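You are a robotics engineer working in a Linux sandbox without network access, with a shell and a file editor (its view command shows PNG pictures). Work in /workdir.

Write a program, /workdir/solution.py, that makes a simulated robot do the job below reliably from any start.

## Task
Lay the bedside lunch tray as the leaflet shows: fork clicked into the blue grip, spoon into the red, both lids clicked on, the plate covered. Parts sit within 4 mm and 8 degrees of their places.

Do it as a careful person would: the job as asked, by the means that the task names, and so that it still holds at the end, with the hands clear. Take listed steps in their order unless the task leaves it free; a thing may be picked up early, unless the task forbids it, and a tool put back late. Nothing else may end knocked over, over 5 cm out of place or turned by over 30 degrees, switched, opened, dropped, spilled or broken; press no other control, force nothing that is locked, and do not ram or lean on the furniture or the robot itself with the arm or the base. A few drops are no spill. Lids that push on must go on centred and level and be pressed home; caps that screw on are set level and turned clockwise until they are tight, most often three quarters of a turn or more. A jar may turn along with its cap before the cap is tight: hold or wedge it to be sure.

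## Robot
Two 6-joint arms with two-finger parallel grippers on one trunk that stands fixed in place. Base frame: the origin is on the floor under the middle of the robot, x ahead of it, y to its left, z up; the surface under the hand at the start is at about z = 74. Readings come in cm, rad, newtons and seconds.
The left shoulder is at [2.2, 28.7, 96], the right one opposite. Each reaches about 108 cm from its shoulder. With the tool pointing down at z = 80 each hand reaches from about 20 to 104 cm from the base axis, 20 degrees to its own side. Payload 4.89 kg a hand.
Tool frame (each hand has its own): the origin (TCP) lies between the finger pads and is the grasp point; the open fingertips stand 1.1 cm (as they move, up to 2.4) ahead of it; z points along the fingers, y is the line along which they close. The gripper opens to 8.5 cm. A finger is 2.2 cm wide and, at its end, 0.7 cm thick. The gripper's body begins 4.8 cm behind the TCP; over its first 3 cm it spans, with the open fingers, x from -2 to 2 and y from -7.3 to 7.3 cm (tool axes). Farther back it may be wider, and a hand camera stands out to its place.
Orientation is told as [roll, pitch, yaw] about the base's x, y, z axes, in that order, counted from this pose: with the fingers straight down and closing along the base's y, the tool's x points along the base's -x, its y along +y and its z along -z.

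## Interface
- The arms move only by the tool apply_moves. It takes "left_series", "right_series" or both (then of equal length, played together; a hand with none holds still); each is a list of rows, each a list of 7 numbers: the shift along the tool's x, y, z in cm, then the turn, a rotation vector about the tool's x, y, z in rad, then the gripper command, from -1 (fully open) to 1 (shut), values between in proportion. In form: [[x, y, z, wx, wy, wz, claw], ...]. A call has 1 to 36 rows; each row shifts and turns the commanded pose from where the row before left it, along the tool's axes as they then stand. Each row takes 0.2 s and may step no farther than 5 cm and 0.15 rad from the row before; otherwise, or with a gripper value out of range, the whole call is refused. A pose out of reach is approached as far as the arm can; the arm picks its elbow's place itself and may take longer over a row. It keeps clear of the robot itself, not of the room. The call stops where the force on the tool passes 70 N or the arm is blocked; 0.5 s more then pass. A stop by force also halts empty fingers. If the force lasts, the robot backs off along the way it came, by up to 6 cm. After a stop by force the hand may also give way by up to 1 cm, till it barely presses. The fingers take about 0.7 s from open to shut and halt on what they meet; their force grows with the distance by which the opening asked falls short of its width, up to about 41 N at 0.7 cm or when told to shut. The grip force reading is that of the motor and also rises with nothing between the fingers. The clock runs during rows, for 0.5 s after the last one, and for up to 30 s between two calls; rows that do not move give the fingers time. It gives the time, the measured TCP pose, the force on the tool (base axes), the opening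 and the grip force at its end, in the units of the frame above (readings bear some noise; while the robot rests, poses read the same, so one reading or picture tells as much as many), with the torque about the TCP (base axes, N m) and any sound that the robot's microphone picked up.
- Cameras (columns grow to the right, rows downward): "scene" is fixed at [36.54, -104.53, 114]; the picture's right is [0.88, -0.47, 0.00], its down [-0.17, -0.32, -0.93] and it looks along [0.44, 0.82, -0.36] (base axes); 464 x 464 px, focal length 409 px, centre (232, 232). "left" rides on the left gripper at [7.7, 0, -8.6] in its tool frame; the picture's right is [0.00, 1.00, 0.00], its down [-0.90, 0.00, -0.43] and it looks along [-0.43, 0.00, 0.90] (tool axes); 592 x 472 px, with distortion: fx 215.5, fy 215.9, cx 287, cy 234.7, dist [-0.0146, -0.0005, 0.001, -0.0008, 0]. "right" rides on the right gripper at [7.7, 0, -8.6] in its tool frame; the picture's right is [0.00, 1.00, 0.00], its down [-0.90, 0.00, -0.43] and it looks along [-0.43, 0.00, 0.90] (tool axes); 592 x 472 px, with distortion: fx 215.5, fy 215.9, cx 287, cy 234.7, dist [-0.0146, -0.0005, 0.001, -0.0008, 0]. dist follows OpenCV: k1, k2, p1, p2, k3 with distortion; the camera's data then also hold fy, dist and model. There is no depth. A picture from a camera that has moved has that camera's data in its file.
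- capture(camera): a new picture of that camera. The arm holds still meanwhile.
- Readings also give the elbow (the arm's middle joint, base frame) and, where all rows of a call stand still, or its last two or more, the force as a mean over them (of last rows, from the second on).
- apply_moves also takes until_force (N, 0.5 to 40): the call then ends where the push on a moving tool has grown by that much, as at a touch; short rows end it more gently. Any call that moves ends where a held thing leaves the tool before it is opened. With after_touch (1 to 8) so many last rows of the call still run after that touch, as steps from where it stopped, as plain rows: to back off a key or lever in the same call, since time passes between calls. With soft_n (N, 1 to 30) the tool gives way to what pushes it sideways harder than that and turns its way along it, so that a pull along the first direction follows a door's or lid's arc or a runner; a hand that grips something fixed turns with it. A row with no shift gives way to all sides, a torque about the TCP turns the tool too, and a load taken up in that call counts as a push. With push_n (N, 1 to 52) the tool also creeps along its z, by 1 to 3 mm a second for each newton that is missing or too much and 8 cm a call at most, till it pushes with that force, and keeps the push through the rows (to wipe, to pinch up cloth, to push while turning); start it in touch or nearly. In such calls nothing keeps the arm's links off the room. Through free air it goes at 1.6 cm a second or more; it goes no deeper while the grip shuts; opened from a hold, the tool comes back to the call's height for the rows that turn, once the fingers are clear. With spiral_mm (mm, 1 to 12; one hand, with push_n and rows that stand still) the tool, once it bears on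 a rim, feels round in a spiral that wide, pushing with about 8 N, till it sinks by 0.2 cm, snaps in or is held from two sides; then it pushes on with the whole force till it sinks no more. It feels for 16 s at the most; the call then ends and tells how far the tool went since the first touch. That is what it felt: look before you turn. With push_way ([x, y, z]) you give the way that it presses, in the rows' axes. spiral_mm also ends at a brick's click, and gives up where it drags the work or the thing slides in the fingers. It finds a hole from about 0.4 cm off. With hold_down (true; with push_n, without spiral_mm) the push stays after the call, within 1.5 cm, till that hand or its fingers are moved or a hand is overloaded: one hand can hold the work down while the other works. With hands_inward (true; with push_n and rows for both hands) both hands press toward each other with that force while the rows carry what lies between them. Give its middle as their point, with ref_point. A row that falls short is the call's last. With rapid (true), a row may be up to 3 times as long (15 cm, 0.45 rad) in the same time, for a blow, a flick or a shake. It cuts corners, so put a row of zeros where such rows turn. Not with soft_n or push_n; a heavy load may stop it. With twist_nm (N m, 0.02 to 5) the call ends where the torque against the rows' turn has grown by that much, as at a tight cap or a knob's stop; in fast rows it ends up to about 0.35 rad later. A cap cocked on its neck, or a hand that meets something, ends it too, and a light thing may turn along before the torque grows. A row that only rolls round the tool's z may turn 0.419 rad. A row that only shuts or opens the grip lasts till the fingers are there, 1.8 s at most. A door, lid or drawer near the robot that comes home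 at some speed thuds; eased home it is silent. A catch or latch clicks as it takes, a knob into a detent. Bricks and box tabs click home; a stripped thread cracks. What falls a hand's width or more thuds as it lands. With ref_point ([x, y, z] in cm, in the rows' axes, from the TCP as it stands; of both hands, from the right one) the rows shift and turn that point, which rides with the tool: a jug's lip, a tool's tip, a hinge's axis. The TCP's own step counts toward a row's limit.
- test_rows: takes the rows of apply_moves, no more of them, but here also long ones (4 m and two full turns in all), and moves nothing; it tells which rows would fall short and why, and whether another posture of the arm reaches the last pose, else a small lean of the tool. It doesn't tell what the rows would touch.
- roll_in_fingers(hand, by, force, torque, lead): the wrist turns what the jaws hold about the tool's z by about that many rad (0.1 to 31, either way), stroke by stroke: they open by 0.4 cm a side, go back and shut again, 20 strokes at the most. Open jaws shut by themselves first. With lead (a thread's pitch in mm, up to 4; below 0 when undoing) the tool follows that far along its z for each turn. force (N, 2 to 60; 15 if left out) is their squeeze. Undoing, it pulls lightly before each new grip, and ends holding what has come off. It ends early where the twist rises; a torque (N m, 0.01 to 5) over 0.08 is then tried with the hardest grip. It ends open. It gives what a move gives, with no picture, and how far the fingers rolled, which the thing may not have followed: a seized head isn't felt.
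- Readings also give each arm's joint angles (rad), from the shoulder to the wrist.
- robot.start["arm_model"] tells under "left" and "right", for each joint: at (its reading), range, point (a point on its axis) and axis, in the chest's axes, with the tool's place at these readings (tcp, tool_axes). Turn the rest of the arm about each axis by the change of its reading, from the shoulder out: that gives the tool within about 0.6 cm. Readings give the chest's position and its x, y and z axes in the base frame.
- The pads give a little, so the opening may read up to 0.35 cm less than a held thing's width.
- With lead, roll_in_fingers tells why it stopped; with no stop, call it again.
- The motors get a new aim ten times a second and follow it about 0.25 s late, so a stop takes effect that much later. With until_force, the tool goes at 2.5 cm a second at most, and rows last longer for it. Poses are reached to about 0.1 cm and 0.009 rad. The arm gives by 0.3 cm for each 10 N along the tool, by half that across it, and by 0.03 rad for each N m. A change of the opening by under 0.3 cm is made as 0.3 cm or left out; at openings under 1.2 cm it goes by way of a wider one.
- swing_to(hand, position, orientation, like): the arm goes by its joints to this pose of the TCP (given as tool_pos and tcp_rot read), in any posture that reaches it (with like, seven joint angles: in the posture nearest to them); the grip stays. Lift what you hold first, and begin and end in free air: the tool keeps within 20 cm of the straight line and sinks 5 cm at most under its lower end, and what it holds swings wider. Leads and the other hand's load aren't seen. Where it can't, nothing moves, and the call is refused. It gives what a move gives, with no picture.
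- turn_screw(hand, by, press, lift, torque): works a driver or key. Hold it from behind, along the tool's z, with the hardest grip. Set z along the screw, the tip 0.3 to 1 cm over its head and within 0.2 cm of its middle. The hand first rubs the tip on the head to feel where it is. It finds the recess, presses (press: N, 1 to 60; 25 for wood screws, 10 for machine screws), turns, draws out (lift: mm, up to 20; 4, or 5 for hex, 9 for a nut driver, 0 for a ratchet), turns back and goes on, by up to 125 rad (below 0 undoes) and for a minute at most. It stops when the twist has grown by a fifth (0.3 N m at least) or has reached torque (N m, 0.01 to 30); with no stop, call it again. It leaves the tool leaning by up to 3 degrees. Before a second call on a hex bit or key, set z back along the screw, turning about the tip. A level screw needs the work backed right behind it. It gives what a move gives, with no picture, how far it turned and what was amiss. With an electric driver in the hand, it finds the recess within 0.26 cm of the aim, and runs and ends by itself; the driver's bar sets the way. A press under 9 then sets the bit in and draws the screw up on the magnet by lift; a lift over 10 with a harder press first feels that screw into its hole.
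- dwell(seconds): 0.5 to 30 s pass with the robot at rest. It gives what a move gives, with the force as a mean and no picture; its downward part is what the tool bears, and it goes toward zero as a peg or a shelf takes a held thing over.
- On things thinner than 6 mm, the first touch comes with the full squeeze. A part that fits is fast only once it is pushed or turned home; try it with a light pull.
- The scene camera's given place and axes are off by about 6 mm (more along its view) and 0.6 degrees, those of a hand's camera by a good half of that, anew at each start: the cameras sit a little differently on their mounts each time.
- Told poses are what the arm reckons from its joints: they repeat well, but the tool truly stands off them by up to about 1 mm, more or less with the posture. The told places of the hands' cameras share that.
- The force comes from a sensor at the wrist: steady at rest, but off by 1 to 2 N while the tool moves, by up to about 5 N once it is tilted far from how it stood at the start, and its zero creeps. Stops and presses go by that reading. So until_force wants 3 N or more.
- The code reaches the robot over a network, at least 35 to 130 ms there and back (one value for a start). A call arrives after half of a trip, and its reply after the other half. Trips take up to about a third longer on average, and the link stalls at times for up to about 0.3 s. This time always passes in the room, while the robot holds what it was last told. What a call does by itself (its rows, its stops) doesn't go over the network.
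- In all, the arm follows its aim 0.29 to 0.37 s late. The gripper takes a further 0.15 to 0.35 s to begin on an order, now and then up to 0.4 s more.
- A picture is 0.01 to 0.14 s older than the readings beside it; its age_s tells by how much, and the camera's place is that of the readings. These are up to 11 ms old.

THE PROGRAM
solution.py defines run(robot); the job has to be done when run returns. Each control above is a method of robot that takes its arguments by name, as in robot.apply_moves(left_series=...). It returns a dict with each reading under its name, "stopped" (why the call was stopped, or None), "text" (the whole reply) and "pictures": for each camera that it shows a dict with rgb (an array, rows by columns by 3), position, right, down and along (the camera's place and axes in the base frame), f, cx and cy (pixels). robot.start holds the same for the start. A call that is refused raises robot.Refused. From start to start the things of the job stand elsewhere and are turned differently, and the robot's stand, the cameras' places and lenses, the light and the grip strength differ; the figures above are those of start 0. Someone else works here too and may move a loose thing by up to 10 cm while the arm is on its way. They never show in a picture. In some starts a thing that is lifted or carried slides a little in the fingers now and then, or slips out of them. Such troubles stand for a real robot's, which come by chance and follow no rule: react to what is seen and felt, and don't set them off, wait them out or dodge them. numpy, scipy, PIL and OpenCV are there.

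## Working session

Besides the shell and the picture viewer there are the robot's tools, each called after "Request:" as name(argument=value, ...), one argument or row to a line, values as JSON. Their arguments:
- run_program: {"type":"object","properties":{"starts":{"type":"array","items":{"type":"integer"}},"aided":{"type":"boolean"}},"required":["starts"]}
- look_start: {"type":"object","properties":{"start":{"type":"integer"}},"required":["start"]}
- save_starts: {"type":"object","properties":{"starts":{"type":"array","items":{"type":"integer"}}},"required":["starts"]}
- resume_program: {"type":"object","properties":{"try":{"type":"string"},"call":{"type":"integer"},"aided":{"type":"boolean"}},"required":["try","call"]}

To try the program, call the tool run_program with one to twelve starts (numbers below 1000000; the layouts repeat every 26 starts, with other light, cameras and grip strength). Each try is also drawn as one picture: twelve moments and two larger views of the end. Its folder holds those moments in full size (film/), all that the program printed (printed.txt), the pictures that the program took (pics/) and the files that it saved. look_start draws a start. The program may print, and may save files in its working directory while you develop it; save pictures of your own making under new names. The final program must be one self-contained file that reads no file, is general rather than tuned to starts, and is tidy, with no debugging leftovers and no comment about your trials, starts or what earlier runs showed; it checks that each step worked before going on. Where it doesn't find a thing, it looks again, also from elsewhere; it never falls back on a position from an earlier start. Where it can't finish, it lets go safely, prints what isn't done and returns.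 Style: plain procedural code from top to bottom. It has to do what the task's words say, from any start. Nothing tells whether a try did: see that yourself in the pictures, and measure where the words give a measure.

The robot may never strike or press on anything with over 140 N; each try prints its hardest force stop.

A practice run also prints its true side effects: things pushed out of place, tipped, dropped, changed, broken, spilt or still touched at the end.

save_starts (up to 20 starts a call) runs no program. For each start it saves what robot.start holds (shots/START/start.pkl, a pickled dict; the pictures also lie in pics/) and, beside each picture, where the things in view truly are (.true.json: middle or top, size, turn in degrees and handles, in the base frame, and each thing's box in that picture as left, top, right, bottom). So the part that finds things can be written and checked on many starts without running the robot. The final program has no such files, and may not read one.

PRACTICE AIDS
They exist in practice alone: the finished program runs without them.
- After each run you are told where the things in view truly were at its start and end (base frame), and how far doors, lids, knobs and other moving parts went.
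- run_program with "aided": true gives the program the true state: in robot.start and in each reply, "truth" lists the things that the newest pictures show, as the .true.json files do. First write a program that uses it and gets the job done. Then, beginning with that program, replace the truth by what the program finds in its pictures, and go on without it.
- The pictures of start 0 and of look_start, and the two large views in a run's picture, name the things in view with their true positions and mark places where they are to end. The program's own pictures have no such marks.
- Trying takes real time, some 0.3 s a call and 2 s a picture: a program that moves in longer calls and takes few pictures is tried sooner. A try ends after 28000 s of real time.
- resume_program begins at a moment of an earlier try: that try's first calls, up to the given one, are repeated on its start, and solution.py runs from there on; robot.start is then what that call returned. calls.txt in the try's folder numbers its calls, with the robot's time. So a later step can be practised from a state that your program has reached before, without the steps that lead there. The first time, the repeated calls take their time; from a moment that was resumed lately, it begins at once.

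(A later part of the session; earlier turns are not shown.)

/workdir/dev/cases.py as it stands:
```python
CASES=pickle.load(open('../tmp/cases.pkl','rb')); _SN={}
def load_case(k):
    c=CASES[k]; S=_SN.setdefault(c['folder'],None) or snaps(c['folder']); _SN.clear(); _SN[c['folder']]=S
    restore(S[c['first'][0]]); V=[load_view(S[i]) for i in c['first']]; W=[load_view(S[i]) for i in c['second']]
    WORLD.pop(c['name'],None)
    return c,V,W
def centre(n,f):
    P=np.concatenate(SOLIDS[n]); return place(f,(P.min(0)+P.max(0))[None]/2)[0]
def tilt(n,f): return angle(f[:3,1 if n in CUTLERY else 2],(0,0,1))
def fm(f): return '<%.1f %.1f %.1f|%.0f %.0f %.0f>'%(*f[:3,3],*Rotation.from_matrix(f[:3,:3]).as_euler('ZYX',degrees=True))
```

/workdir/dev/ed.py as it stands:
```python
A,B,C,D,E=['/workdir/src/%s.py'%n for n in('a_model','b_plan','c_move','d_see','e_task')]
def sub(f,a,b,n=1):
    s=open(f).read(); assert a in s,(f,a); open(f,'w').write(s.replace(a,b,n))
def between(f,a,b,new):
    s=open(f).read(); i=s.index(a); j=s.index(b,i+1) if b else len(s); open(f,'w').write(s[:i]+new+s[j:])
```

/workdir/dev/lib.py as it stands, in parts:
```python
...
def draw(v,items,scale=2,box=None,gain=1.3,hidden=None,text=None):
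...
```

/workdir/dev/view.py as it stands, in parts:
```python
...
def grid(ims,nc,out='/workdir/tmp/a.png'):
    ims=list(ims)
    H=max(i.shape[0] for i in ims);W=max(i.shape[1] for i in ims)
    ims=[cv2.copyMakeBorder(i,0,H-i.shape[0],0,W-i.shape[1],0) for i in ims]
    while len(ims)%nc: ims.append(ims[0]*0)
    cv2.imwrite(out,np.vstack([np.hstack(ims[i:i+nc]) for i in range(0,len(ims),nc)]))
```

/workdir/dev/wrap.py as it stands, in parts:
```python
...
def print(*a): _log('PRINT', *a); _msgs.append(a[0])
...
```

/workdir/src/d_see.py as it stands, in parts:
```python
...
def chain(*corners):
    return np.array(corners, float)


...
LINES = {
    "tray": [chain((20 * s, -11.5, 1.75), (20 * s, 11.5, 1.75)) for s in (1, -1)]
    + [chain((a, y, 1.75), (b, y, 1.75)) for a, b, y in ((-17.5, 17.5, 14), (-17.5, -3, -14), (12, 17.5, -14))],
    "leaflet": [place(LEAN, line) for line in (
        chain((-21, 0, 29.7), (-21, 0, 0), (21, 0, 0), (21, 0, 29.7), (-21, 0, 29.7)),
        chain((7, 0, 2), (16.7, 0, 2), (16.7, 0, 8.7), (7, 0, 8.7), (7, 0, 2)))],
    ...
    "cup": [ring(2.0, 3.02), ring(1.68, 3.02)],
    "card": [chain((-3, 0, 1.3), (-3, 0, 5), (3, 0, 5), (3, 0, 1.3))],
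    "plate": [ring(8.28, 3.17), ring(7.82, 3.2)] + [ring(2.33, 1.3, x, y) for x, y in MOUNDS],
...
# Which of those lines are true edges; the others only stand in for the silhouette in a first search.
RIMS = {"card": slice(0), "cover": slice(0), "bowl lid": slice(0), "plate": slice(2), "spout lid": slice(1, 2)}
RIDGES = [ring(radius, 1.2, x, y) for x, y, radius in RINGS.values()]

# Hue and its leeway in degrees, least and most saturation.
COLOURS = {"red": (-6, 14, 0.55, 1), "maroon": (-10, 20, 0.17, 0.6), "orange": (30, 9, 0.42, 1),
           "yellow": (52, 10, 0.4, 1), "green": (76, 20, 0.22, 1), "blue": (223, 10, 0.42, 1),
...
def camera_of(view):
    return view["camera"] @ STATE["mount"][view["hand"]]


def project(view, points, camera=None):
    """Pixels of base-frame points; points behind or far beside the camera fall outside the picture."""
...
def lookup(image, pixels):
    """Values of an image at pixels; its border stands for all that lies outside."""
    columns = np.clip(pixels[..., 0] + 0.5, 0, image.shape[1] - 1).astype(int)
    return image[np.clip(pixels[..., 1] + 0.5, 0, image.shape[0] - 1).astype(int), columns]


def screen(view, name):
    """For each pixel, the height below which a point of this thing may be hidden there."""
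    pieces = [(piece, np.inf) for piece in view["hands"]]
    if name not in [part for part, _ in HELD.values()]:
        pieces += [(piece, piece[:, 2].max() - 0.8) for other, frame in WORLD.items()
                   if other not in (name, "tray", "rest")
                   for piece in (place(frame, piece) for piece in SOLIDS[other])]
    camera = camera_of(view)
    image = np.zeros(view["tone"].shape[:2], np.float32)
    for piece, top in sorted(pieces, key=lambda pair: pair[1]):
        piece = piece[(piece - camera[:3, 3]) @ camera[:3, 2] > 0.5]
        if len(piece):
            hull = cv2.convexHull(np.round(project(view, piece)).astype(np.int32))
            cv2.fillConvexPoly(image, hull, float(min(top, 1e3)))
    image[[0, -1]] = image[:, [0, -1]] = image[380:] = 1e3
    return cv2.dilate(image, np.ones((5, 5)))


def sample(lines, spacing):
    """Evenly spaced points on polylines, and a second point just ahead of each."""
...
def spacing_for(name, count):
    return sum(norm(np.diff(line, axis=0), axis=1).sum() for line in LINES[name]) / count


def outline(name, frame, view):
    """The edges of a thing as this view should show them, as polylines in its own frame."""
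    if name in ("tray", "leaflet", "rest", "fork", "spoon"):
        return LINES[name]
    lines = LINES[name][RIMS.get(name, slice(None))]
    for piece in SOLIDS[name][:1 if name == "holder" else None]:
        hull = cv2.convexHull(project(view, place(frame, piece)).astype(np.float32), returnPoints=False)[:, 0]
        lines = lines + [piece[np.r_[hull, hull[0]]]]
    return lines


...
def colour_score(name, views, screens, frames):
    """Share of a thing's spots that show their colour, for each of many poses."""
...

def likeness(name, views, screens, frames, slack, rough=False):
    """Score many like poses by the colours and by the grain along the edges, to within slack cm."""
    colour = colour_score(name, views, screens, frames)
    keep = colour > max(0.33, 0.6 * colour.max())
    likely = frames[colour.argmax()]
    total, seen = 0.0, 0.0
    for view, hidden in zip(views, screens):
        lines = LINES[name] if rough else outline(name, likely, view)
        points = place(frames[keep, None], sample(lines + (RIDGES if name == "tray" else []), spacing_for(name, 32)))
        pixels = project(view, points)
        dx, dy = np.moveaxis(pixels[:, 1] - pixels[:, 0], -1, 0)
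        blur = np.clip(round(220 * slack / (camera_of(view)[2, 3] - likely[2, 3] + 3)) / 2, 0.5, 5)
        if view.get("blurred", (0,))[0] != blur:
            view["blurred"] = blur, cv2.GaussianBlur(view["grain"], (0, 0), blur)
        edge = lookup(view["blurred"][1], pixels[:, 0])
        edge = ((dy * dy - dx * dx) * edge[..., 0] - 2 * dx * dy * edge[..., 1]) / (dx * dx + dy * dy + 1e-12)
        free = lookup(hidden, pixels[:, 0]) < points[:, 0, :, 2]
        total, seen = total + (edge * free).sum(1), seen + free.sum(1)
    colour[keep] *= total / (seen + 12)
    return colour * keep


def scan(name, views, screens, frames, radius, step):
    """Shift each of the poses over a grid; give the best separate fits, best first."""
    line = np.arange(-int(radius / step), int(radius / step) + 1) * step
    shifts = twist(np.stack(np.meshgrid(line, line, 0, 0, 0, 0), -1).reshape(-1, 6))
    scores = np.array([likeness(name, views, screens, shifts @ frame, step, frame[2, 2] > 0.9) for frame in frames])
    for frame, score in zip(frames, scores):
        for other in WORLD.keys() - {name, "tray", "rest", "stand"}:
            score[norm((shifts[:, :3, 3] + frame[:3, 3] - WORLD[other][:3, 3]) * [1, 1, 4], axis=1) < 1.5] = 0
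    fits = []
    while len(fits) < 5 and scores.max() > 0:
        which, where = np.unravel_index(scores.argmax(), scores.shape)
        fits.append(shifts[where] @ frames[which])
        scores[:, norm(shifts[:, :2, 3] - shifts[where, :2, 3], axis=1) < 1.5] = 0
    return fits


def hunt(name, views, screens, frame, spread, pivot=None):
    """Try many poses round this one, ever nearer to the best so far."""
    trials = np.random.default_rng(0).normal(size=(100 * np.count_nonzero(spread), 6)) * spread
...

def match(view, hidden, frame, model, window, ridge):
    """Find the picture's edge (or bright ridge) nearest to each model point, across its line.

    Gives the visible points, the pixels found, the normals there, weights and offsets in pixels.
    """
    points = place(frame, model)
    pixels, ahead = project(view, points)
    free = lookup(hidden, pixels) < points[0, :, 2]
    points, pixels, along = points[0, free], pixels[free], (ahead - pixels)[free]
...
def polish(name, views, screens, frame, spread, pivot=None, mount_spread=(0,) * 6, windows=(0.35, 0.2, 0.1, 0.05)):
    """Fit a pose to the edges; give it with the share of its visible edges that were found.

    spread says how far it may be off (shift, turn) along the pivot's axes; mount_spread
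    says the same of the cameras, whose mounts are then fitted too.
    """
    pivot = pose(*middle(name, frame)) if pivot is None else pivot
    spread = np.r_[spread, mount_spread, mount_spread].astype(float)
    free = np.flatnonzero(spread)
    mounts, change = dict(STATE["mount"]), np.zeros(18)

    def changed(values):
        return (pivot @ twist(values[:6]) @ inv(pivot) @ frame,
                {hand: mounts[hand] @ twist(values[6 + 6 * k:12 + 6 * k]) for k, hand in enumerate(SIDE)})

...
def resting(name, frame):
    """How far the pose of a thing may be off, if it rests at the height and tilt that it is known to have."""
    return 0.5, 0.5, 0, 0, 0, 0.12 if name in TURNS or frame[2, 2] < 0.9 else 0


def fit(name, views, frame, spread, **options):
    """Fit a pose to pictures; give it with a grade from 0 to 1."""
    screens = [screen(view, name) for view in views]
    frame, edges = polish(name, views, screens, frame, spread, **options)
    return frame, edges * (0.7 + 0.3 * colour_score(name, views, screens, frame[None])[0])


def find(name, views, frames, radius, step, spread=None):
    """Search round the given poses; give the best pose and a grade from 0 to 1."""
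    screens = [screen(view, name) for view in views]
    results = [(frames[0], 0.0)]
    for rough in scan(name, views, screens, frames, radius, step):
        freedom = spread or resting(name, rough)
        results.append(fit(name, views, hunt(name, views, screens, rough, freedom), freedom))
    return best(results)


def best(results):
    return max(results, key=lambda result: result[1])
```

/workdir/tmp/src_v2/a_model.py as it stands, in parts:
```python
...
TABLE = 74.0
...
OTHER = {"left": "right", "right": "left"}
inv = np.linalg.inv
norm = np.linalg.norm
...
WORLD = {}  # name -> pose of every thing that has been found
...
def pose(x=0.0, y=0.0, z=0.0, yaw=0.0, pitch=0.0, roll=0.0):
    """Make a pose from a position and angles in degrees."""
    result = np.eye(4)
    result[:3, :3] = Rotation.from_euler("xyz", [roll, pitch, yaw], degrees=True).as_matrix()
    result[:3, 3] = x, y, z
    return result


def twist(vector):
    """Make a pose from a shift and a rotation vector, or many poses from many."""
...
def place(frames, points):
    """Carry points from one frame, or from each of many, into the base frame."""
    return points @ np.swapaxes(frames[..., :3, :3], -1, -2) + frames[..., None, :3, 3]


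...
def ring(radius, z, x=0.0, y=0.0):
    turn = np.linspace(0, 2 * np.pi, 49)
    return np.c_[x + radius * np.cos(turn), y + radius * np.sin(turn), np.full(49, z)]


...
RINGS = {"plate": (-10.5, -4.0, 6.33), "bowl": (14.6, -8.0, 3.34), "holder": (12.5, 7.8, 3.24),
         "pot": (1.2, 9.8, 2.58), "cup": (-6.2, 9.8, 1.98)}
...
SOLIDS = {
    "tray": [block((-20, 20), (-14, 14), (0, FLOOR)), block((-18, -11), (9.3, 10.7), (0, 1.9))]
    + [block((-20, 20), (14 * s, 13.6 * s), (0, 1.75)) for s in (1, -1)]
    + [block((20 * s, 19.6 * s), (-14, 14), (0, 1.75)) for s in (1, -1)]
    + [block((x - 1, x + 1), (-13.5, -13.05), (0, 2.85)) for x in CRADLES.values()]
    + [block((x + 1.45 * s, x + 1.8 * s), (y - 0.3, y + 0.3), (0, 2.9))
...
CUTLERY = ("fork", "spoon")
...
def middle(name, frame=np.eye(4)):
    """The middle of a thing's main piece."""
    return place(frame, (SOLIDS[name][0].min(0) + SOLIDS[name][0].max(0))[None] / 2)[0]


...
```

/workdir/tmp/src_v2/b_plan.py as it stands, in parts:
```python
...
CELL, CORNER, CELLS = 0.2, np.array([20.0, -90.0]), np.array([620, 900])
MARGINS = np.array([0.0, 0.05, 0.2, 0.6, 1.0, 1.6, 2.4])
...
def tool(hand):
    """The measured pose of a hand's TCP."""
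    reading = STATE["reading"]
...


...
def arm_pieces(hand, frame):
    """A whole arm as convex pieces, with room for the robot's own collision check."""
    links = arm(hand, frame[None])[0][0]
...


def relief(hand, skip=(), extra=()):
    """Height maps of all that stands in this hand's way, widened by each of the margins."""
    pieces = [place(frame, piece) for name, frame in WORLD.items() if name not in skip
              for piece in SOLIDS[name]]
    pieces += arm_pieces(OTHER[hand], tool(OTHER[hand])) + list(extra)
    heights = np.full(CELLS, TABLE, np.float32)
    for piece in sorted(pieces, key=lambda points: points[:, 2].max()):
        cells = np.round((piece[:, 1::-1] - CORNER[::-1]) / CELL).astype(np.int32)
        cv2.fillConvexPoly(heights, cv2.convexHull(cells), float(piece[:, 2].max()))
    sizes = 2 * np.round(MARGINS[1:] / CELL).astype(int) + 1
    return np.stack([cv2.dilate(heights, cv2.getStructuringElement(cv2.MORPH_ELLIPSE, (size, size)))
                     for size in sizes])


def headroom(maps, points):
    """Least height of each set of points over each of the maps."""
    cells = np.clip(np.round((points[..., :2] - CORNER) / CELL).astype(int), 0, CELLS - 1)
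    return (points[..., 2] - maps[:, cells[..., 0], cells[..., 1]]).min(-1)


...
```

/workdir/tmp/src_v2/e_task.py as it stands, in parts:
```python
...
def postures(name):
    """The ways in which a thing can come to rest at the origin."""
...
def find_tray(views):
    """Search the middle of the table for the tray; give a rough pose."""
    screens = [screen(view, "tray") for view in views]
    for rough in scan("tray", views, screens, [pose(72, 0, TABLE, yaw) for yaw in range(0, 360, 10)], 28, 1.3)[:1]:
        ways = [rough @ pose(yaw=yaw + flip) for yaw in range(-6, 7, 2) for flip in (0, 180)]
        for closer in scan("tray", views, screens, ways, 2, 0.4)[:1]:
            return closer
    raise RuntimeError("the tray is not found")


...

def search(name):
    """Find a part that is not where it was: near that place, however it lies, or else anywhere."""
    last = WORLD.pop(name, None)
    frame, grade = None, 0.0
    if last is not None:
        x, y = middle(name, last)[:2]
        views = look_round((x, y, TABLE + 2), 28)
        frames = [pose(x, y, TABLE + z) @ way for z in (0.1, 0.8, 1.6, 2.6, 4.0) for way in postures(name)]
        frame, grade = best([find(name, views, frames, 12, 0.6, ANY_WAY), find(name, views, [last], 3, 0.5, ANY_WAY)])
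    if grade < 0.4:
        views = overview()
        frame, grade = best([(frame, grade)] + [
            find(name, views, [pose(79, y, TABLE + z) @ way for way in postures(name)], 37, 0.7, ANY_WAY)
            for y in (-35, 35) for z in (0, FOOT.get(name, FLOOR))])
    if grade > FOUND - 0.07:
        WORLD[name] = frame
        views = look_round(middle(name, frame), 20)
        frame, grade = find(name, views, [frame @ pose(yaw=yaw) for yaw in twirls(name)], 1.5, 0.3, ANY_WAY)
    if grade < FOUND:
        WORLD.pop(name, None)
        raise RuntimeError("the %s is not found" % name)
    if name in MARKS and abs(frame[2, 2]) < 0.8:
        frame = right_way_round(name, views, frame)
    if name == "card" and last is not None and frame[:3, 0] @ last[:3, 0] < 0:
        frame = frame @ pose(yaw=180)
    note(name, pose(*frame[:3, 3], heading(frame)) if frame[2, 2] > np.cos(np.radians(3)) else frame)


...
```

View /workdir/tmp/a.png

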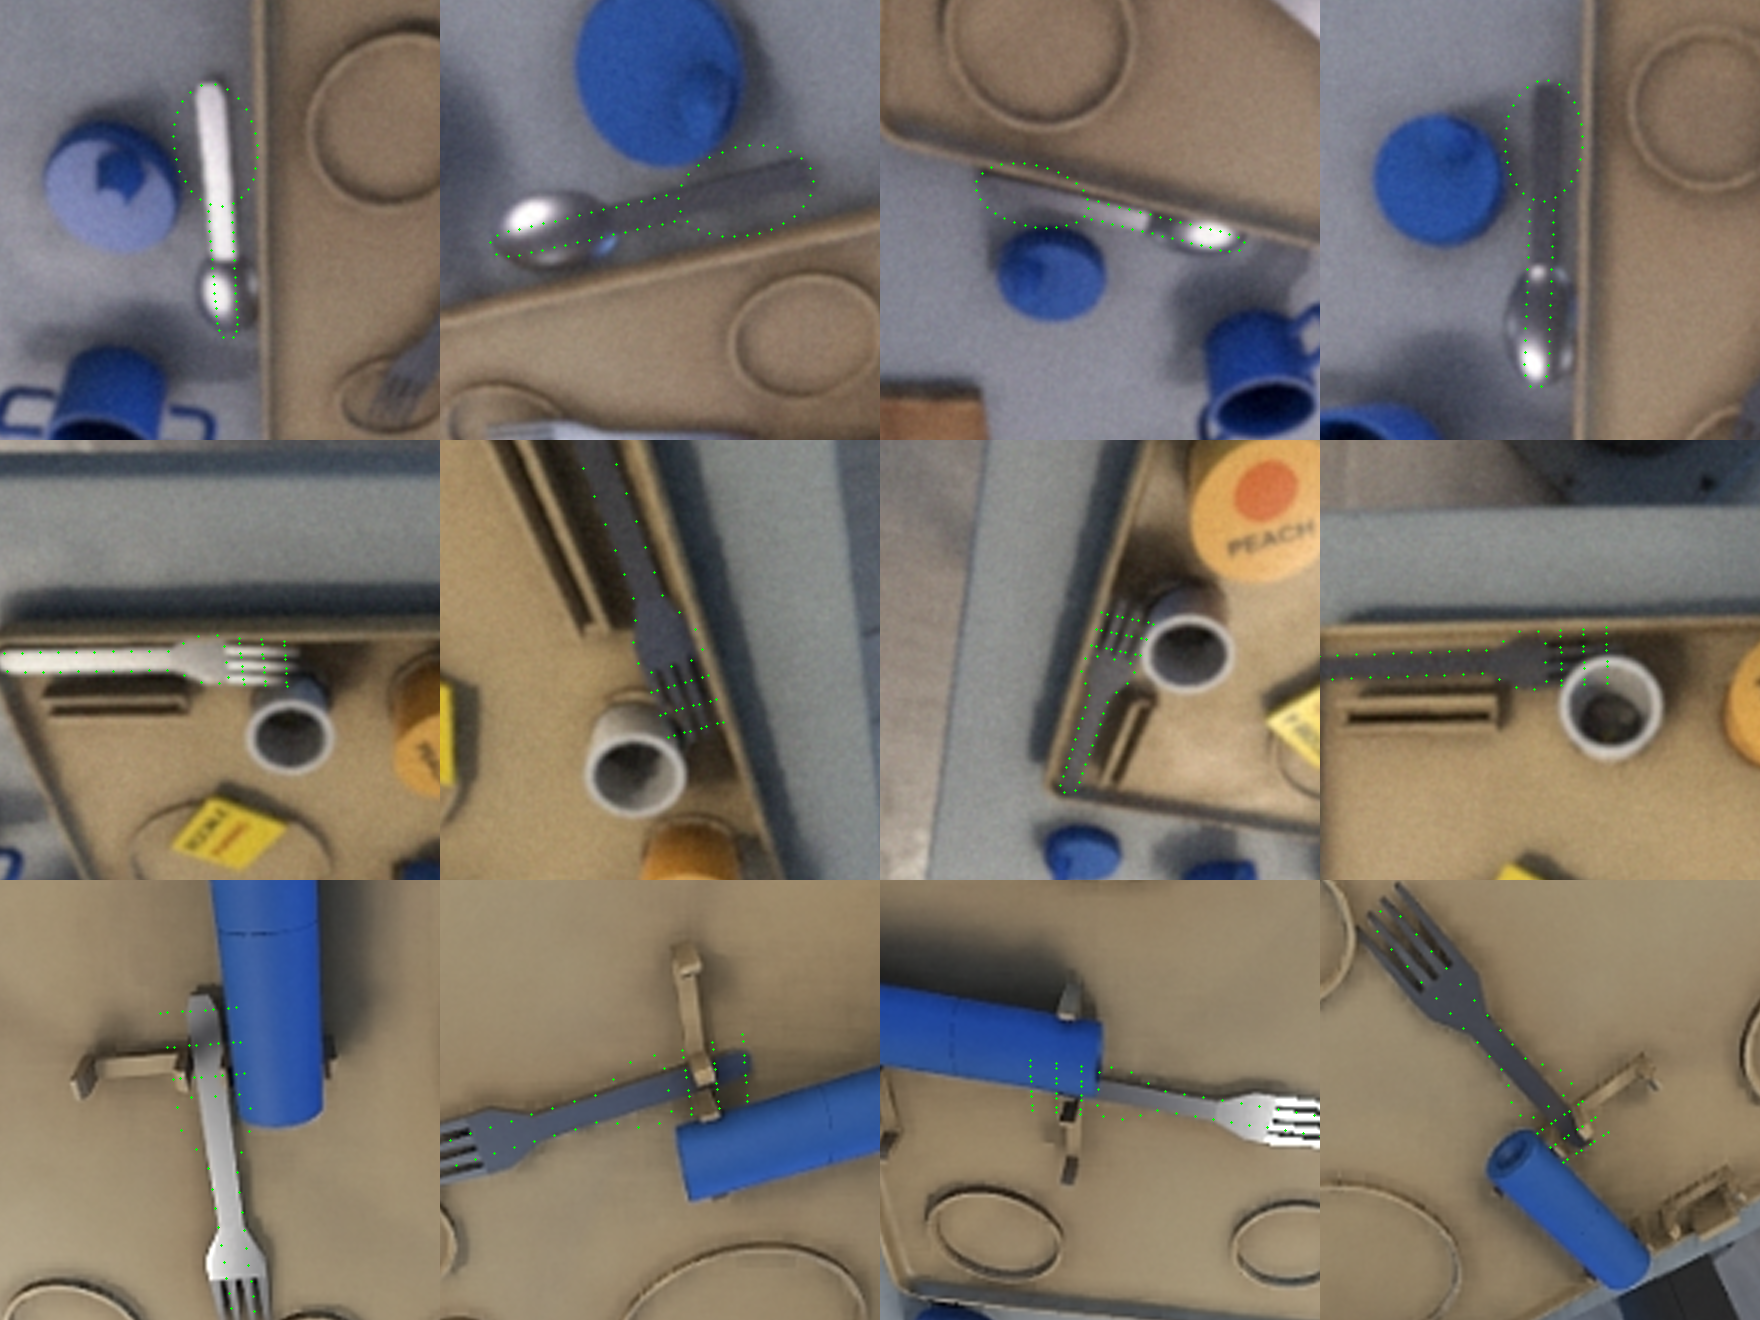

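```bash
cd /workdir/dev; python - <<'EOF'
from ed import *
sub(D,'''RIDGES = [ring(radius, 1.2, x, y) for x, y, radius in RINGS.values()]
''','''RIDGES = [ring(radius, 1.2, x, y) for x, y, radius in RINGS.values()]
# Edges that run on past the ends of cutlery belong to something else, and count against it.
BEYOND = [chain((x, a, 0.2), (x, b, 0.2)) for x in (-0.52, 0.52) for a, b in ((-12, -7.5), (8, 12.5))]
''')
between(D,'def likeness(','def match(','''def likeness(name, views, screens, frames, slack, rough=False):
    """Score many like poses by the colours and by the grain along the edges, to within slack cm."""
    colour = colour_score(name, views, screens, frames)
    keep = colour > max(0.33, 0.6 * colour.max())
    likely = frames[colour.argmax()]
    against = sample(BEYOND, 1.5) if name in CUTLERY and rough else np.zeros((2, 0, 3))
    total, seen = 0.0, 0.0
    for view, hidden in zip(views, screens):
        lines = LINES[name] if rough else outline(name, likely, view)
        model = sample(lines + (RIDGES if name == "tray" else []), spacing_for(name, 32))
        weights = np.r_[np.ones(model.shape[1]), np.full(against.shape[1], -1.6)]
        points = place(frames[keep, None], np.concatenate([model, against], 1))
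        pixels = project(view, points)
        dx, dy = np.moveaxis(pixels[:, 1] - pixels[:, 0], -1, 0)
        blur = np.clip(round(220 * slack / (camera_of(view)[2, 3] - likely[2, 3] + 3)) / 2, 0.5, 5)
        if view.get("blurred", (0,))[0] != blur:
            view["blurred"] = blur, cv2.GaussianBlur(view["grain"], (0, 0), blur)
        edge = lookup(view["blurred"][1], pixels[:, 0])
        edge = ((dy * dy - dx * dx) * edge[..., 0] - 2 * dx * dy * edge[..., 1]) / (dx * dx + dy * dy + 1e-12)
        free = lookup(hidden, pixels[:, 0]) < points[:, 0, :, 2]
        total, seen = total + (np.where(weights > 0, edge, np.maximum(edge, 0)) * free) @ weights, seen + free @ (weights > 0) * 1.0
    colour[keep] *= total / (seen + 12)
    return colour * keep


def scan(name, views, screens, frames, radius, step, count):
    """Shift each of the poses over a grid; give so many separate fits, best first."""
    line = np.arange(-int(radius / step), int(radius / step) + 1) * step
    shifts = twist(np.stack(np.meshgrid(line, line, 0, 0, 0, 0), -1).reshape(-1, 6))
    scores = np.array([likeness(name, views, screens, shifts @ frame, step, frame[2, 2] > 0.9) for frame in frames])
    for frame, score in zip(frames, scores):
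        for other in WORLD.keys() - {name, "tray", "rest", "stand"}:
            score[norm((shifts[:, :3, 3] + frame[:3, 3] - WORLD[other][:3, 3]) * [1, 1, 4], axis=1) < 1.5] = 0
    axes = np.array(frames)[:, :3, 1 if name in CUTLERY else 2]
    fits = []
    while len(fits) < count and scores.max() > 0:
        which, where = np.unravel_index(scores.argmax(), scores.shape)
        fits.append(shifts[where] @ frames[which])
        scores[np.ix_(axes @ axes[which] > 0.85, norm(shifts[:, :2, 3] - shifts[where, :2, 3], axis=1) < 1.5)] = 0
    return fits


def centred(name, frame):
    """Axes through a thing's middle along which its pose is varied: its own for cutlery, else the base's."""
    return frame @ pose(*middle(name)) if name in CUTLERY else pose(*middle(name, frame))


def hunt(name, views, screens, frame, spread, pivot=None):
    """Try many poses round this one, ever nearer to the best so far."""
    trials = np.random.default_rng(0).normal(size=(100 * np.count_nonzero(spread), 6)) * spread
    trials[0] = 0
    for share in (1, 0.7, 0.5, 0.35, 0.2):
        about = centred(name, frame) if pivot is None else pivot
        frames = about @ twist(share * trials) @ inv(about) @ frame
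        frame = frames[likeness(name, views, screens, frames, 0.5 * share).argmax()]
    return frame


''')
sub(D,'seen + free @ (weights > 0) * 1.0','seen + free[:, weights > 0].sum(1)')
sub(D,'pivot = pose(*middle(name, frame)) if pivot is None else pivot','pivot = centred(name, frame) if pivot is None else pivot')
sub(D,'''def find(name, views, frames, radius, step, spread=None):''','''def find(name, views, frames, radius, step, spread=None, count=5):''')
sub(D,'''scan(name, views, screens, frames, radius, step):
        freedom''','''scan(name, views, screens, frames, radius, step, count):
        freedom''')
sub(E,'range(0, 360, 10)], 28, 1.3)[:1]:','range(0, 360, 10)], 28, 1.3, 1):')
sub(E,'ways, 2, 0.4)[:1]:','ways, 2, 0.4, 1):')
sub(E,'''def search(name):''','''def loosely(name):
    """How far a rough pose may be off if nothing is known of how the thing lies."""
    return (0.4, 0.8, 0.4, 0.12, 0.05, 0.08) if name in CUTLERY else (0.6, 0.6, 0.6, 0.15, 0.15, 0.15)


def find_fallen(name, views, last):
    """Search round a part's last known pose, however it lies there."""
    x, y = middle(name, last)[:2]
    frames = [pose(x, y, TABLE + z) @ way for z in (0.1, 0.8, 1.6, 2.6, 4.0) for way in postures(name)]
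    return best([find(name, views, frames, 12, 0.6, loosely(name), 20), find(name, views, [last], 3, 0.5, loosely(name))])


def search(name):''')
EOF
cat > t_search.py <<'EOF'
exec(open('lib.py').read()); exec(open('cases.py').read())
ks=range(int(sys.argv[1]),len(CASES),2) if sys.argv[2]=='all' else map(int,sys.argv[1:]); out={}
for k in ks:
    c,V,W=load_case(k); n=c['name']; t=c['truth']
    if norm((c['last']-t['centre'])[:2])>20: continue
    t0=time.time(); f,g=find_fallen(n,V,pose(*c['last'][:2],78)@pose(*-middle(n)))
    e=norm(centre(n,f)-t['centre']); out[k]=f
    print(k,n,'g%.2f e%.2f tilt %.0f/%d %.0fs'%(g,e,tilt(n,f),t['tilt'],time.time()-t0),'BAD' if e>.5 else '',flush=True)
pickle.dump(out,open('../tmp/found%s.pkl'%sys.argv[1],'wb'))
EOF
python t_search.py 0 all > ../tmp/o1 & python t_search.py 1 all > ../tmp/o2; wait; sort -n ../tmp/o1 ../tmp/o2 | paste - - - | column -t -s$'\t'
```

```text
bash: column: command not found
```

```bash
cd /workdir/dev; sort -n ../tmp/o1 ../tmp/o2 | paste -d'|' - - -
```

```text
0 red grip g0.80 e0.13 tilt 91/90 6s |1 fork g0.67 e0.09 tilt 87/87 16s |2 spoon g0.57 e11.69 tilt 88/90 14s BAD
3 pot g0.82 e0.15 tilt 1/0 7s |4 cup g0.69 e0.10 tilt 3/3 11s |5 card g0.69 e0.24 tilt 1/8 4s 
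6 plate g0.72 e0.18 tilt 0/0 4s |7 bowl g0.77 e0.09 tilt 1/0 4s |8 holder g0.68 e0.16 tilt 17/18 6s 
9 card g0.86 e0.10 tilt 77/106 4s |10 plate g0.21 e5.08 tilt 15/0 1s BAD|11 blue grip g0.76 e0.09 tilt 90/90 6s 
13 fork g0.71 e0.32 tilt 92/89 16s |14 cup g0.65 e16.34 tilt 121/83 11s BAD|15 card g0.80 e0.39 tilt 3/1 4s 
16 plate g0.71 e0.13 tilt 0/0 4s |17 beaker g0.81 e0.04 tilt 0/0 12s |18 blue grip g0.78 e0.05 tilt 84/96 5s 
19 fork g0.65 e0.08 tilt 89/88 11s |20 pot g0.76 e0.10 tilt 1/0 7s |21 spoon g0.73 e0.26 tilt 91/90 12s 
22 cup g0.76 e0.12 tilt 1/0 7s |23 cup g0.76 e0.11 tilt 21/22 8s |24 cup g0.74 e0.14 tilt 8/7 8s 
25 card g0.79 e0.08 tilt 85/88 5s |26 fork g0.65 e0.13 tilt 90/90 13s |27 plate g0.75 e0.10 tilt 0/0 4s 
28 plate g0.70 e0.10 tilt 4/5 5s |29 holder g0.69 e0.12 tilt 21/21 5s |30 beaker g0.70 e0.07 tilt 91/91 11s 
31 beaker g0.70 e0.11 tilt 87/88 11s |32 beaker g0.84 e0.03 tilt 0/0 13s |33 spout lid g0.63 e0.10 tilt 2/0 1s 
34 red grip g0.84 e0.06 tilt 0/0 6s |35 fork g0.69 e0.11 tilt 91/90 13s |36 spoon g0.75 e0.20 tilt 90/90 13s 
37 spout lid g0.73 e0.08 tilt 1/0 3s |39 plate g0.73 e0.08 tilt 5/5 5s |40 bowl g0.80 e0.08 tilt 1/0 4s 
41 holder g0.71 e0.17 tilt 1/0 6s |42 red grip g0.81 e0.18 tilt 90/90 6s |43 pot g0.72 e0.09 tilt 87/85 6s 
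44 card g0.86 e0.07 tilt 1/0 3s |45 plate g0.70 e0.13 tilt 0/0 4s |46 bowl g0.85 e0.13 tilt 1/0 4s 
47 holder g0.77 e0.18 tilt 7/7 6s |48 blue grip g0.82 e0.07 tilt 66/66 5s |49 red grip g0.81 e0.12 tilt 90/90 6s 
50 spoon g0.81 e0.16 tilt 91/90 13s |51 fork g0.80 e0.03 tilt 91/90 6s |52 pot g0.83 e0.09 tilt 2/0 8s 
53 card g0.83 e0.13 tilt 95/90 3s |54 plate g0.76 e0.03 tilt 0/0 4s |
```

```bash
cd /workdir/dev; python - <<'EOF'
from ed import *
sub(D,'''        pieces += [(piece, piece[:, 2].max() - 0.8) for other, frame in WORLD.items()
                   if other not in (name, "tray", "rest")
                   for piece in (place(frame, piece) for piece in SOLIDS[other])]''','''        pieces += [(piece, piece[:, 2].max() - (0.3 if other == "tray" else 0.8)) for other, frame in WORLD.items()
                   if other != name for piece in (place(frame, piece) for piece in SOLIDS[other])]''')
EOF
cat > t_c4.py <<'EOF'
exec(open('lib.py').read()); exec(open('cases.py').read())
ims=[]
for k in map(int,sys.argv[1:]):
    c,V,W=load_case(k); n=c['name']; t=c['truth']
    f,g=find_fallen(n,V,pose(*c['last'][:2],78)@pose(*-middle(n))); print(k,n,fm(f),g,centre(n,f)-t['centre'],tilt(n,f),t['tilt'])
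    if n=='card': ims+=[draw(v,[(n,f)],4,box=440,gain=1) for v in V]
    else: ims+=[draw(v,[(n,f)],1,gain=1)[:380,76:516] for v in V]
grid(ims,4)
EOF
python t_c4.py 14 5 15
```

```text
14 cup <89.4 4.7 76.8|-84 4 126> 0.6163639106401462 [-9.008 13.505  0.116] 125.51309771967814 83
5 card <83.9 1.1 74.7|-91 0 -8> 0.8330920300019686 [-0.099  0.168 -0.054] 8.112082891086162 8
15 card <93.3 2.5 73.5|-90 -0 1> 0.8172702182877358 [ 0.089  0.056 -0.462] 1.49266013540288 1
```

View /workdir/tmp/a.png

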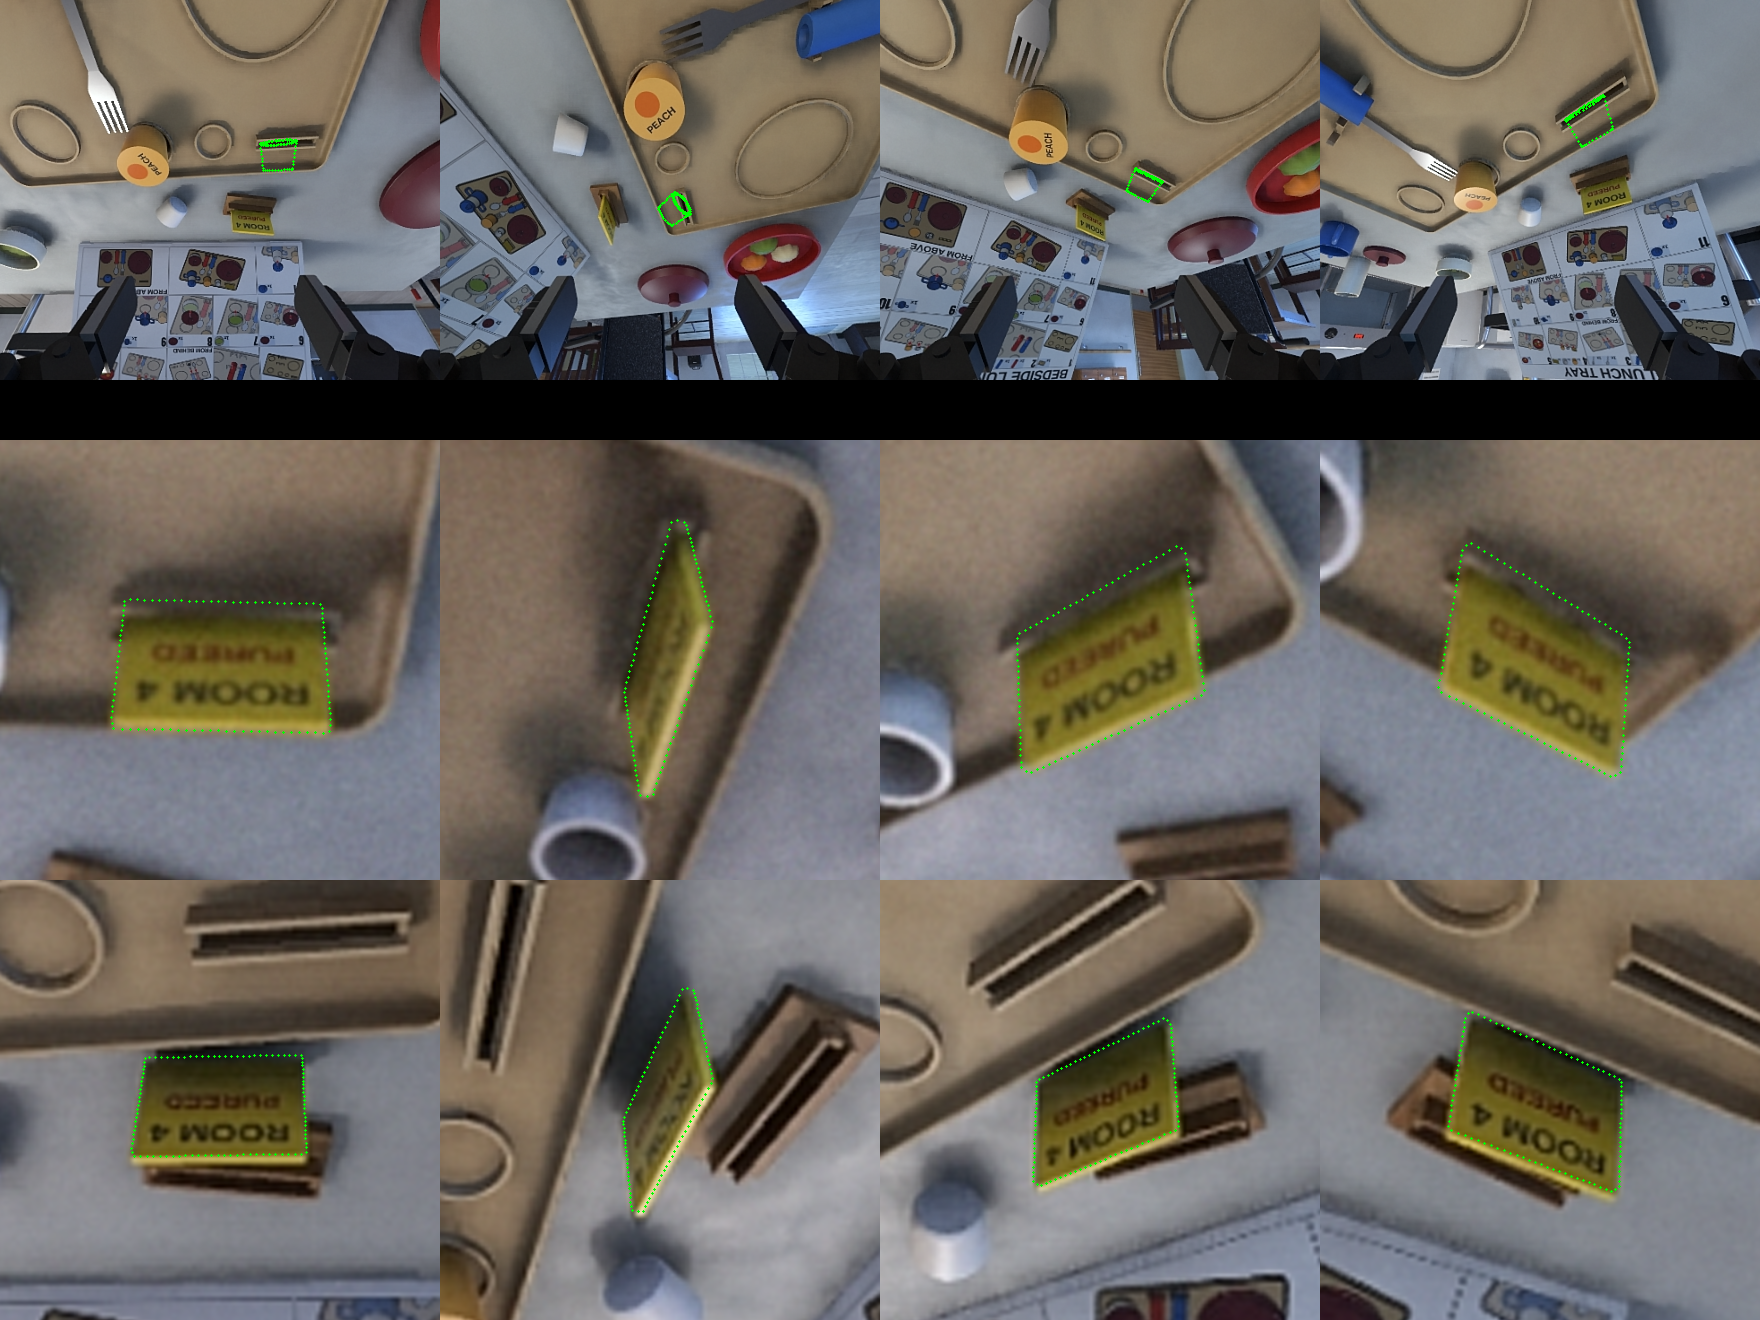

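```bash
cd /workdir/dev; python - <<'EOF'
from ed import *
sub(D,'''    lines = LINES[name][RIMS.get(name, slice(None))]
''','''    eye = (inv(frame) @ camera_of(view))[2, 3]
    lines = [line for line in LINES[name][RIMS.get(name, slice(None))] if eye > line[0, 2] + 1]
''')
sub(D,'''"card": [chain((-3, 0, 1.3), (-3, 0, 5), (3, 0, 5), (3, 0, 1.3))],''','''"card": [chain((-3, y, 5), (3, y, 5)) for y in (-0.2, 0.2)] + [chain((x, 0, 1.3), (x, 0, 5)) for x in (-3, 3)],''')
sub(D,'RIMS = {"card": slice(0),','RIMS = {"card": slice(2),')
between(B,'def relief(','def headroom(','''def solids(skip):
    return [place(frame, piece) for name, frame in WORLD.items() if name not in skip for piece in SOLIDS[name]]


def terrain(pieces):
    """Height maps of the table with these pieces on it, widened by each of the margins."""
    heights = np.full(CELLS, TABLE, np.float32)
    for piece in sorted(pieces, key=lambda points: points[:, 2].max()):
        cells = np.round((piece[:, 1::-1] - CORNER[::-1]) / CELL).astype(np.int32)
        cv2.fillConvexPoly(heights, cv2.convexHull(cells), float(piece[:, 2].max()))
    sizes = 2 * np.round(MARGINS[1:] / CELL).astype(int) + 1
    return np.stack([cv2.dilate(heights, cv2.getStructuringElement(cv2.MORPH_ELLIPSE, (size, size)))
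                     for size in sizes])


def relief(hand, skip=(), extra=()):
    """Height maps of all that stands in this hand's way."""
    return terrain(solids(skip) + arm_pieces(OTHER[hand], tool(OTHER[hand])) + list(extra))


''')
between(D,'def find(','def best(','''def plausibility(name, frame, maps):
    """Less than 1 for a pose in which a thing would float in the air or stick in something else."""
    points = place(frame, np.concatenate(SOLIDS[name]))
    buried = (headroom(maps[:1], points[:, None]) < -0.6).mean()
    return (1 - 0.6 * min(buried, 0.5)) * (0.7 if headroom(maps[2:3], points[None]) > 0.5 else 1)


def find(name, views, frames, radius, step, spread=None, count=5):
    """Search round the given poses; give the best pose and a grade from 0 to 1."""
    screens = [screen(view, name) for view in views]
    results = []
    for rough in scan(name, views, screens, frames, radius, step, count):
        freedom = spread or resting(name, rough)
        results.append(fit(name, views, hunt(name, views, screens, rough, freedom), freedom))
    maps = terrain(solids([name]))
    return max(results, key=lambda result: result[1] * plausibility(name, result[0], maps), default=(frames[0], 0.0))


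''')
EOF
sed -i 's/f,g=find_fallen(n,V,pose(\*c\[.last.\]\[:2\],78)@pose(\*-middle(n))); print/f,g=find_fallen(n,V,pose(*c["last"][:2],78)@pose(*-middle(n))); print(colour_score(n,V,[screen(v,n) for v in V],f[None]),plausibility(n,f,terrain(solids([n])))); print/' t_c4.py; python t_c4.py 14 5 15 2
```

```text
[0.95] 1.0
14 cup <96.1 -8.0 75.5|50 -10 81> 0.738429577107397 [-0.038 -0.119 -0.02 ] 80.96627569624299 83
[0.933] 0.9142857142857143
5 card <83.9 1.1 74.7|-91 0 -8> 0.7657459086863385 [-0.099  0.167 -0.044] 8.213598755059921 8
[0.883] 1.0
15 card <93.2 2.6 73.9|-90 0 -0> 0.8461003631353774 [ 0.066  0.068 -0.111] 0.3693969156206513 1
[0.967] 1.0
2 spoon <75.2 -24.1 75.1|-108 -2 2> 0.5657619326290471 [ 4.732 10.666  0.836] 87.66135346838007 90
```

```bash
cd /workdir/dev; cat > t_c5.py <<'EOF'
exec(open('lib.py').read()); exec(open('cases.py').read())
c,V,W=load_case(2); n='spoon'; t=c['truth']
f=pose(*t['centre'],-92)@pose(*-centre(n,np.eye(4)))
f,g=fit(n,V,f,loosely(n)); print(fm(f),g)
WORLD['fork']=pose(75.1,-24.1,75.1,-108)
sc=[screen(v,n) for v in V]; x,y=c['last'][:2]
frames=[pose(x,y,TABLE+z)@way for z in (0.1,0.8,1.6,2.6,4) for way in postures(n)]
print(likeness(n,V,sc,f[None],.6,True))
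for r in scan(n,V,sc,frames,12,.6,20):
    f3,g=fit(n,V,hunt(n,V,sc,r,loosely(n)),loosely(n)); print(fm(r),likeness(n,V,sc,r[None],.6,True),fm(f3),'%.2f'%g)
EOF
python t_c5.py
```

```text
<70.4 -34.8 73.9|-91 1 -1> 0.4803583880275087
[0.224]
<75.4 -24.2 75.6|-108 0 0> [0.284] <75.2 -24.1 75.1|-108 -4 2> 0.56
<77.2 -24.8 74.8|-108 0 0> [0.253] <76.3 -24.5 75.1|-108 5 2> 0.48
<59.8 -23.6 75.6|-12 0 0> [0.232] <59.1 -24.0 75.3|-1 -6 -3> 0.40
<73.6 -23.6 74.8|60 0 0> [0.231] <71.0 -22.8 74.9|72 -4 -3> 0.53
<70.0 -22.4 74.8|72 0 0> [0.228] <71.0 -22.8 74.9|72 -3 -3> 0.53
<59.8 -21.8 75.6|-12 0 0> [0.227] <59.1 -22.4 75.4|-1 1 -2> 0.41
<71.8 -23.0 74.8|72 0 0> [0.215] <71.0 -22.8 74.9|72 -1 -4> 0.52
<73.6 -23.6 75.6|-114 0 0> [0.212] <75.1 -24.1 75.0|-108 -4 1> 0.55
<68.8 -33.2 75.6|-102 0 0> [0.207] <69.7 -33.6 75.4|-102 -5 1> 0.37
<58.6 -26.0 75.6|6 0 0> [0.2] <59.1 -22.8 75.4|-0 -11 -2> 0.44
<66.4 -33.2 75.6|-102 0 0> [0.194] <65.9 -32.8 75.0|-100 1 -5> 0.34
<65.8 -32.6 75.6|72 0 0> [0.194] <65.5 -32.3 75.4|75 7 -3> 0.36
<68.8 -32.6 75.6|78 0 0> [0.19] <68.8 -32.6 75.2|89 3 -18> 0.36
<58.6 -26.6 75.6|168 0 0> [0.187] <58.5 -26.7 75.4|169 7 -3> 0.25
<76.0 -26.0 75.6|-126 0 0> [0.186] <75.7 -24.4 75.2|-109 -1 5> 0.52
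<75.4 -24.2 75.6|60 0 0> [0.185] <73.0 -23.4 75.2|72 -0 4> 0.44
<70.6 -35.0 74.1|-90 0 0> [0.182] <70.4 -34.8 73.9|-91 4 -1> 0.48
<58.6 -24.8 75.6|168 0 0> [0.179] <59.4 -25.1 75.0|-180 0 -21> 0.29
<67.6 -32.0 75.6|-78 0 0> [0.179] <66.4 -33.1 75.1|-101 5 -13> 0.34
<59.8 -20.0 75.6|-12 0 0> [0.177] <59.2 -20.9 75.4|-3 3 -1> 0.36
```

```bash
cd /workdir/dev; cat fake.py t_dry.py layouts.py
```

```text
import pickle,numpy as np
from scipy.spatial.transform import Rotation as Rot
class Fake:
    def __init__(s,start):
        s.start=pickle.load(open(f'/workdir/shots/{start}/start.pkl','rb')); s.r=dict(s.start); s.rows=0; s.calls=0; s.s=start
    def apply_moves(s,**kw):
        s.r=dict(s.r); s.calls+=1
        for h in('left','right'):
            rows=kw.get(h+'_series')
            if not rows: continue
            assert len(rows)<=36
            R=Rot.from_euler('xyz',s.r[h+'_tcp_rot']).as_matrix()@np.diag([-1.,1,-1]); p=np.array(s.r[h+'_tool_pos'],float)
            for row in rows:
                assert np.linalg.norm(row[:3])<=5 and np.linalg.norm(row[3:6])<=.15,row
                p=p+R@row[:3]; R=R@Rot.from_rotvec(row[3:6]).as_matrix(); s.rows+=1
            s.r[h+'_tool_pos']=p.tolist(); s.r[h+'_tcp_rot']=Rot.from_matrix(R@np.diag([-1.,1,-1])).as_euler('xyz').tolist(); s.r[h+'_grip_width']=4.25*(1-row[6])
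        return s.r
    def capture(s,camera):
        from layouts import truth
        return dict(pictures={camera:{}},truth=truth(s.s))
"""dry run with perfect sight: planning only"""
exec(open('lib.py').read())
import fake
from layouts import truth
note_=[]; cur={}
def survey():
    s=STATE['robot'].s; park('left'); park('right')
    fs=glob.glob(f'/workdir/runs/019_start{s}/snap_001_survey.pkl')
    W=tw.layout(fs[0].rsplit('/',1)[0])[0] if fs else tw.world_of(truth(s))
    if 'leaflet' not in W: W['leaflet']=pose(W['tray'][0,3]+31,W['tray'][1,3],74,-90)
    WORLD.update(W); cur['miss']=[n for n in STEPS if n not in W]
photograph=lambda h:None; recheck=lambda n,v:0; recheck_load=lambda h:None; gone=lambda n,v:False; watch=lambda v,t:False; inspect=lambda:None
def search(n):
    if n not in WORLD: raise RuntimeError('unseen')
push_till_click=lambda *a:True
_jaws=jaws; _move=move; _follow=follow; _take=take
def take(name,goal):
    cur['name']=name; return _take(name,goal)
def jaws(h,w):
    n=cur.get('name'); fr=sys._getframe(1)
    if fr.f_code.co_name=='take' and w==GRASPS[n]['squeeze']: w=GRASPS[n]['width']
    _jaws(h,w)
def move(h,end,step=2.,**o):
    fn=sys._getframe(1).f_code.co_name
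    if fn=='put' and o: end=pose(z=.7)@end
    r=_move(h,end,step,**o)
    return 'touch' if fn=='hold_tray' and o else r
def follow(h,path,step=3.5,**o):
    if len(path)>2 and h in HELD:
        n,it=HELD[h]; z=place(path@it,np.concatenate(SOLIDS[n]))[...,2].min(1)-74; d=norm(np.diff(path[:,:3,3],axis=0),axis=1)
        note_.append('%s%s %s%.0f/%.1f/%.0f'%(n[:2],n.split()[-1][0]*(' ' in n),h[0],d.sum(),(z[1:]@d)/d.sum(),z.max()))
    return _follow(h,path,step,**o)
fake.Fake.Refused=KeyError
if __name__=='__main__':
  for s in map(int,sys.argv[1:]):
    f=fake.Fake(s); f.r.update(left_grip_force=9,right_grip_force=9); f.start=f.r; note_.clear(); t=time.time(); msgs=[]; print0=print
    globals()['print']=lambda *a,**k:msgs.append(a[0].split(': ')[-1])
    run(f); del globals()['print']
    print(s,' '.join(note_),cur['miss'],set(msgs)-{'the tray is laid','unseen'},f.calls,f.rows,round(time.time()-t),flush=True)
import json,glob,pickle,numpy as np,cv2
def truth(s):
    out={}
    for c in ['scene','left','right']:
        d=json.load(open(f'/workdir/shots/{s}/pics/000_{c}.true.json'))
        for t in d['things']:
            key=(t['name'],tuple(t['centre']))
            out[key]=t
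    return list(out.values())
if __name__=='__main__':
    tiles=[]
    for s in range(26):
        T=truth(s)
        d=pickle.load(open(f'/workdir/shots/{s}/start.pkl','rb'))
        im=np.full((330,600,3),255,np.uint8)
        P=lambda x,y:(int(300-y*3.5),int(330-(x-35)*3.5))
        for t in T:
            x,y,z=t['centre']; sx,sy,sz=t['size']
            if t['tilt']>45: sy=sz
            a=np.radians(t['yaw']); u=np.array([np.cos(a),np.sin(a)]); v=np.array([-u[1],u[0]])
            if abs(sx-sy)<0.01: cv2.circle(im,P(x,y),int(sx/2*3.5),(0,0,0))
            else:
                pts=np.array([P(*(np.array([x,y])+i*u*sx/2+j*v*sy/2)) for i,j in[(1,1),(1,-1),(-1,-1),(-1,1)]])
                cv2.polylines(im,[pts],True,(0,0,0))
            cv2.putText(im,''.join(w[:2] for w in t['name'].split()),P(x,y),0,0.35,(0,0,255))
        cv2.putText(im,f'{s} n={len(T)}',(5,20),0,0.6,(255,0,0))
        tiles.append(im)
        print(s,len(T),d['left_tool_pos'],d['right_tool_pos'],d['pictures']['scene']['position'],[(t['centre'],t['yaw'],t['size']) for t in T if 'tray' in t['name']])
    tiles.append(tiles[0]*0)
    for k in range(3):
        cv2.imwrite(f'/workdir/tmp/lay{k}.png',np.vstack([np.hstack(tiles[k*9+i*3:k*9+i*3+3]) for i in range(3)]))
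```

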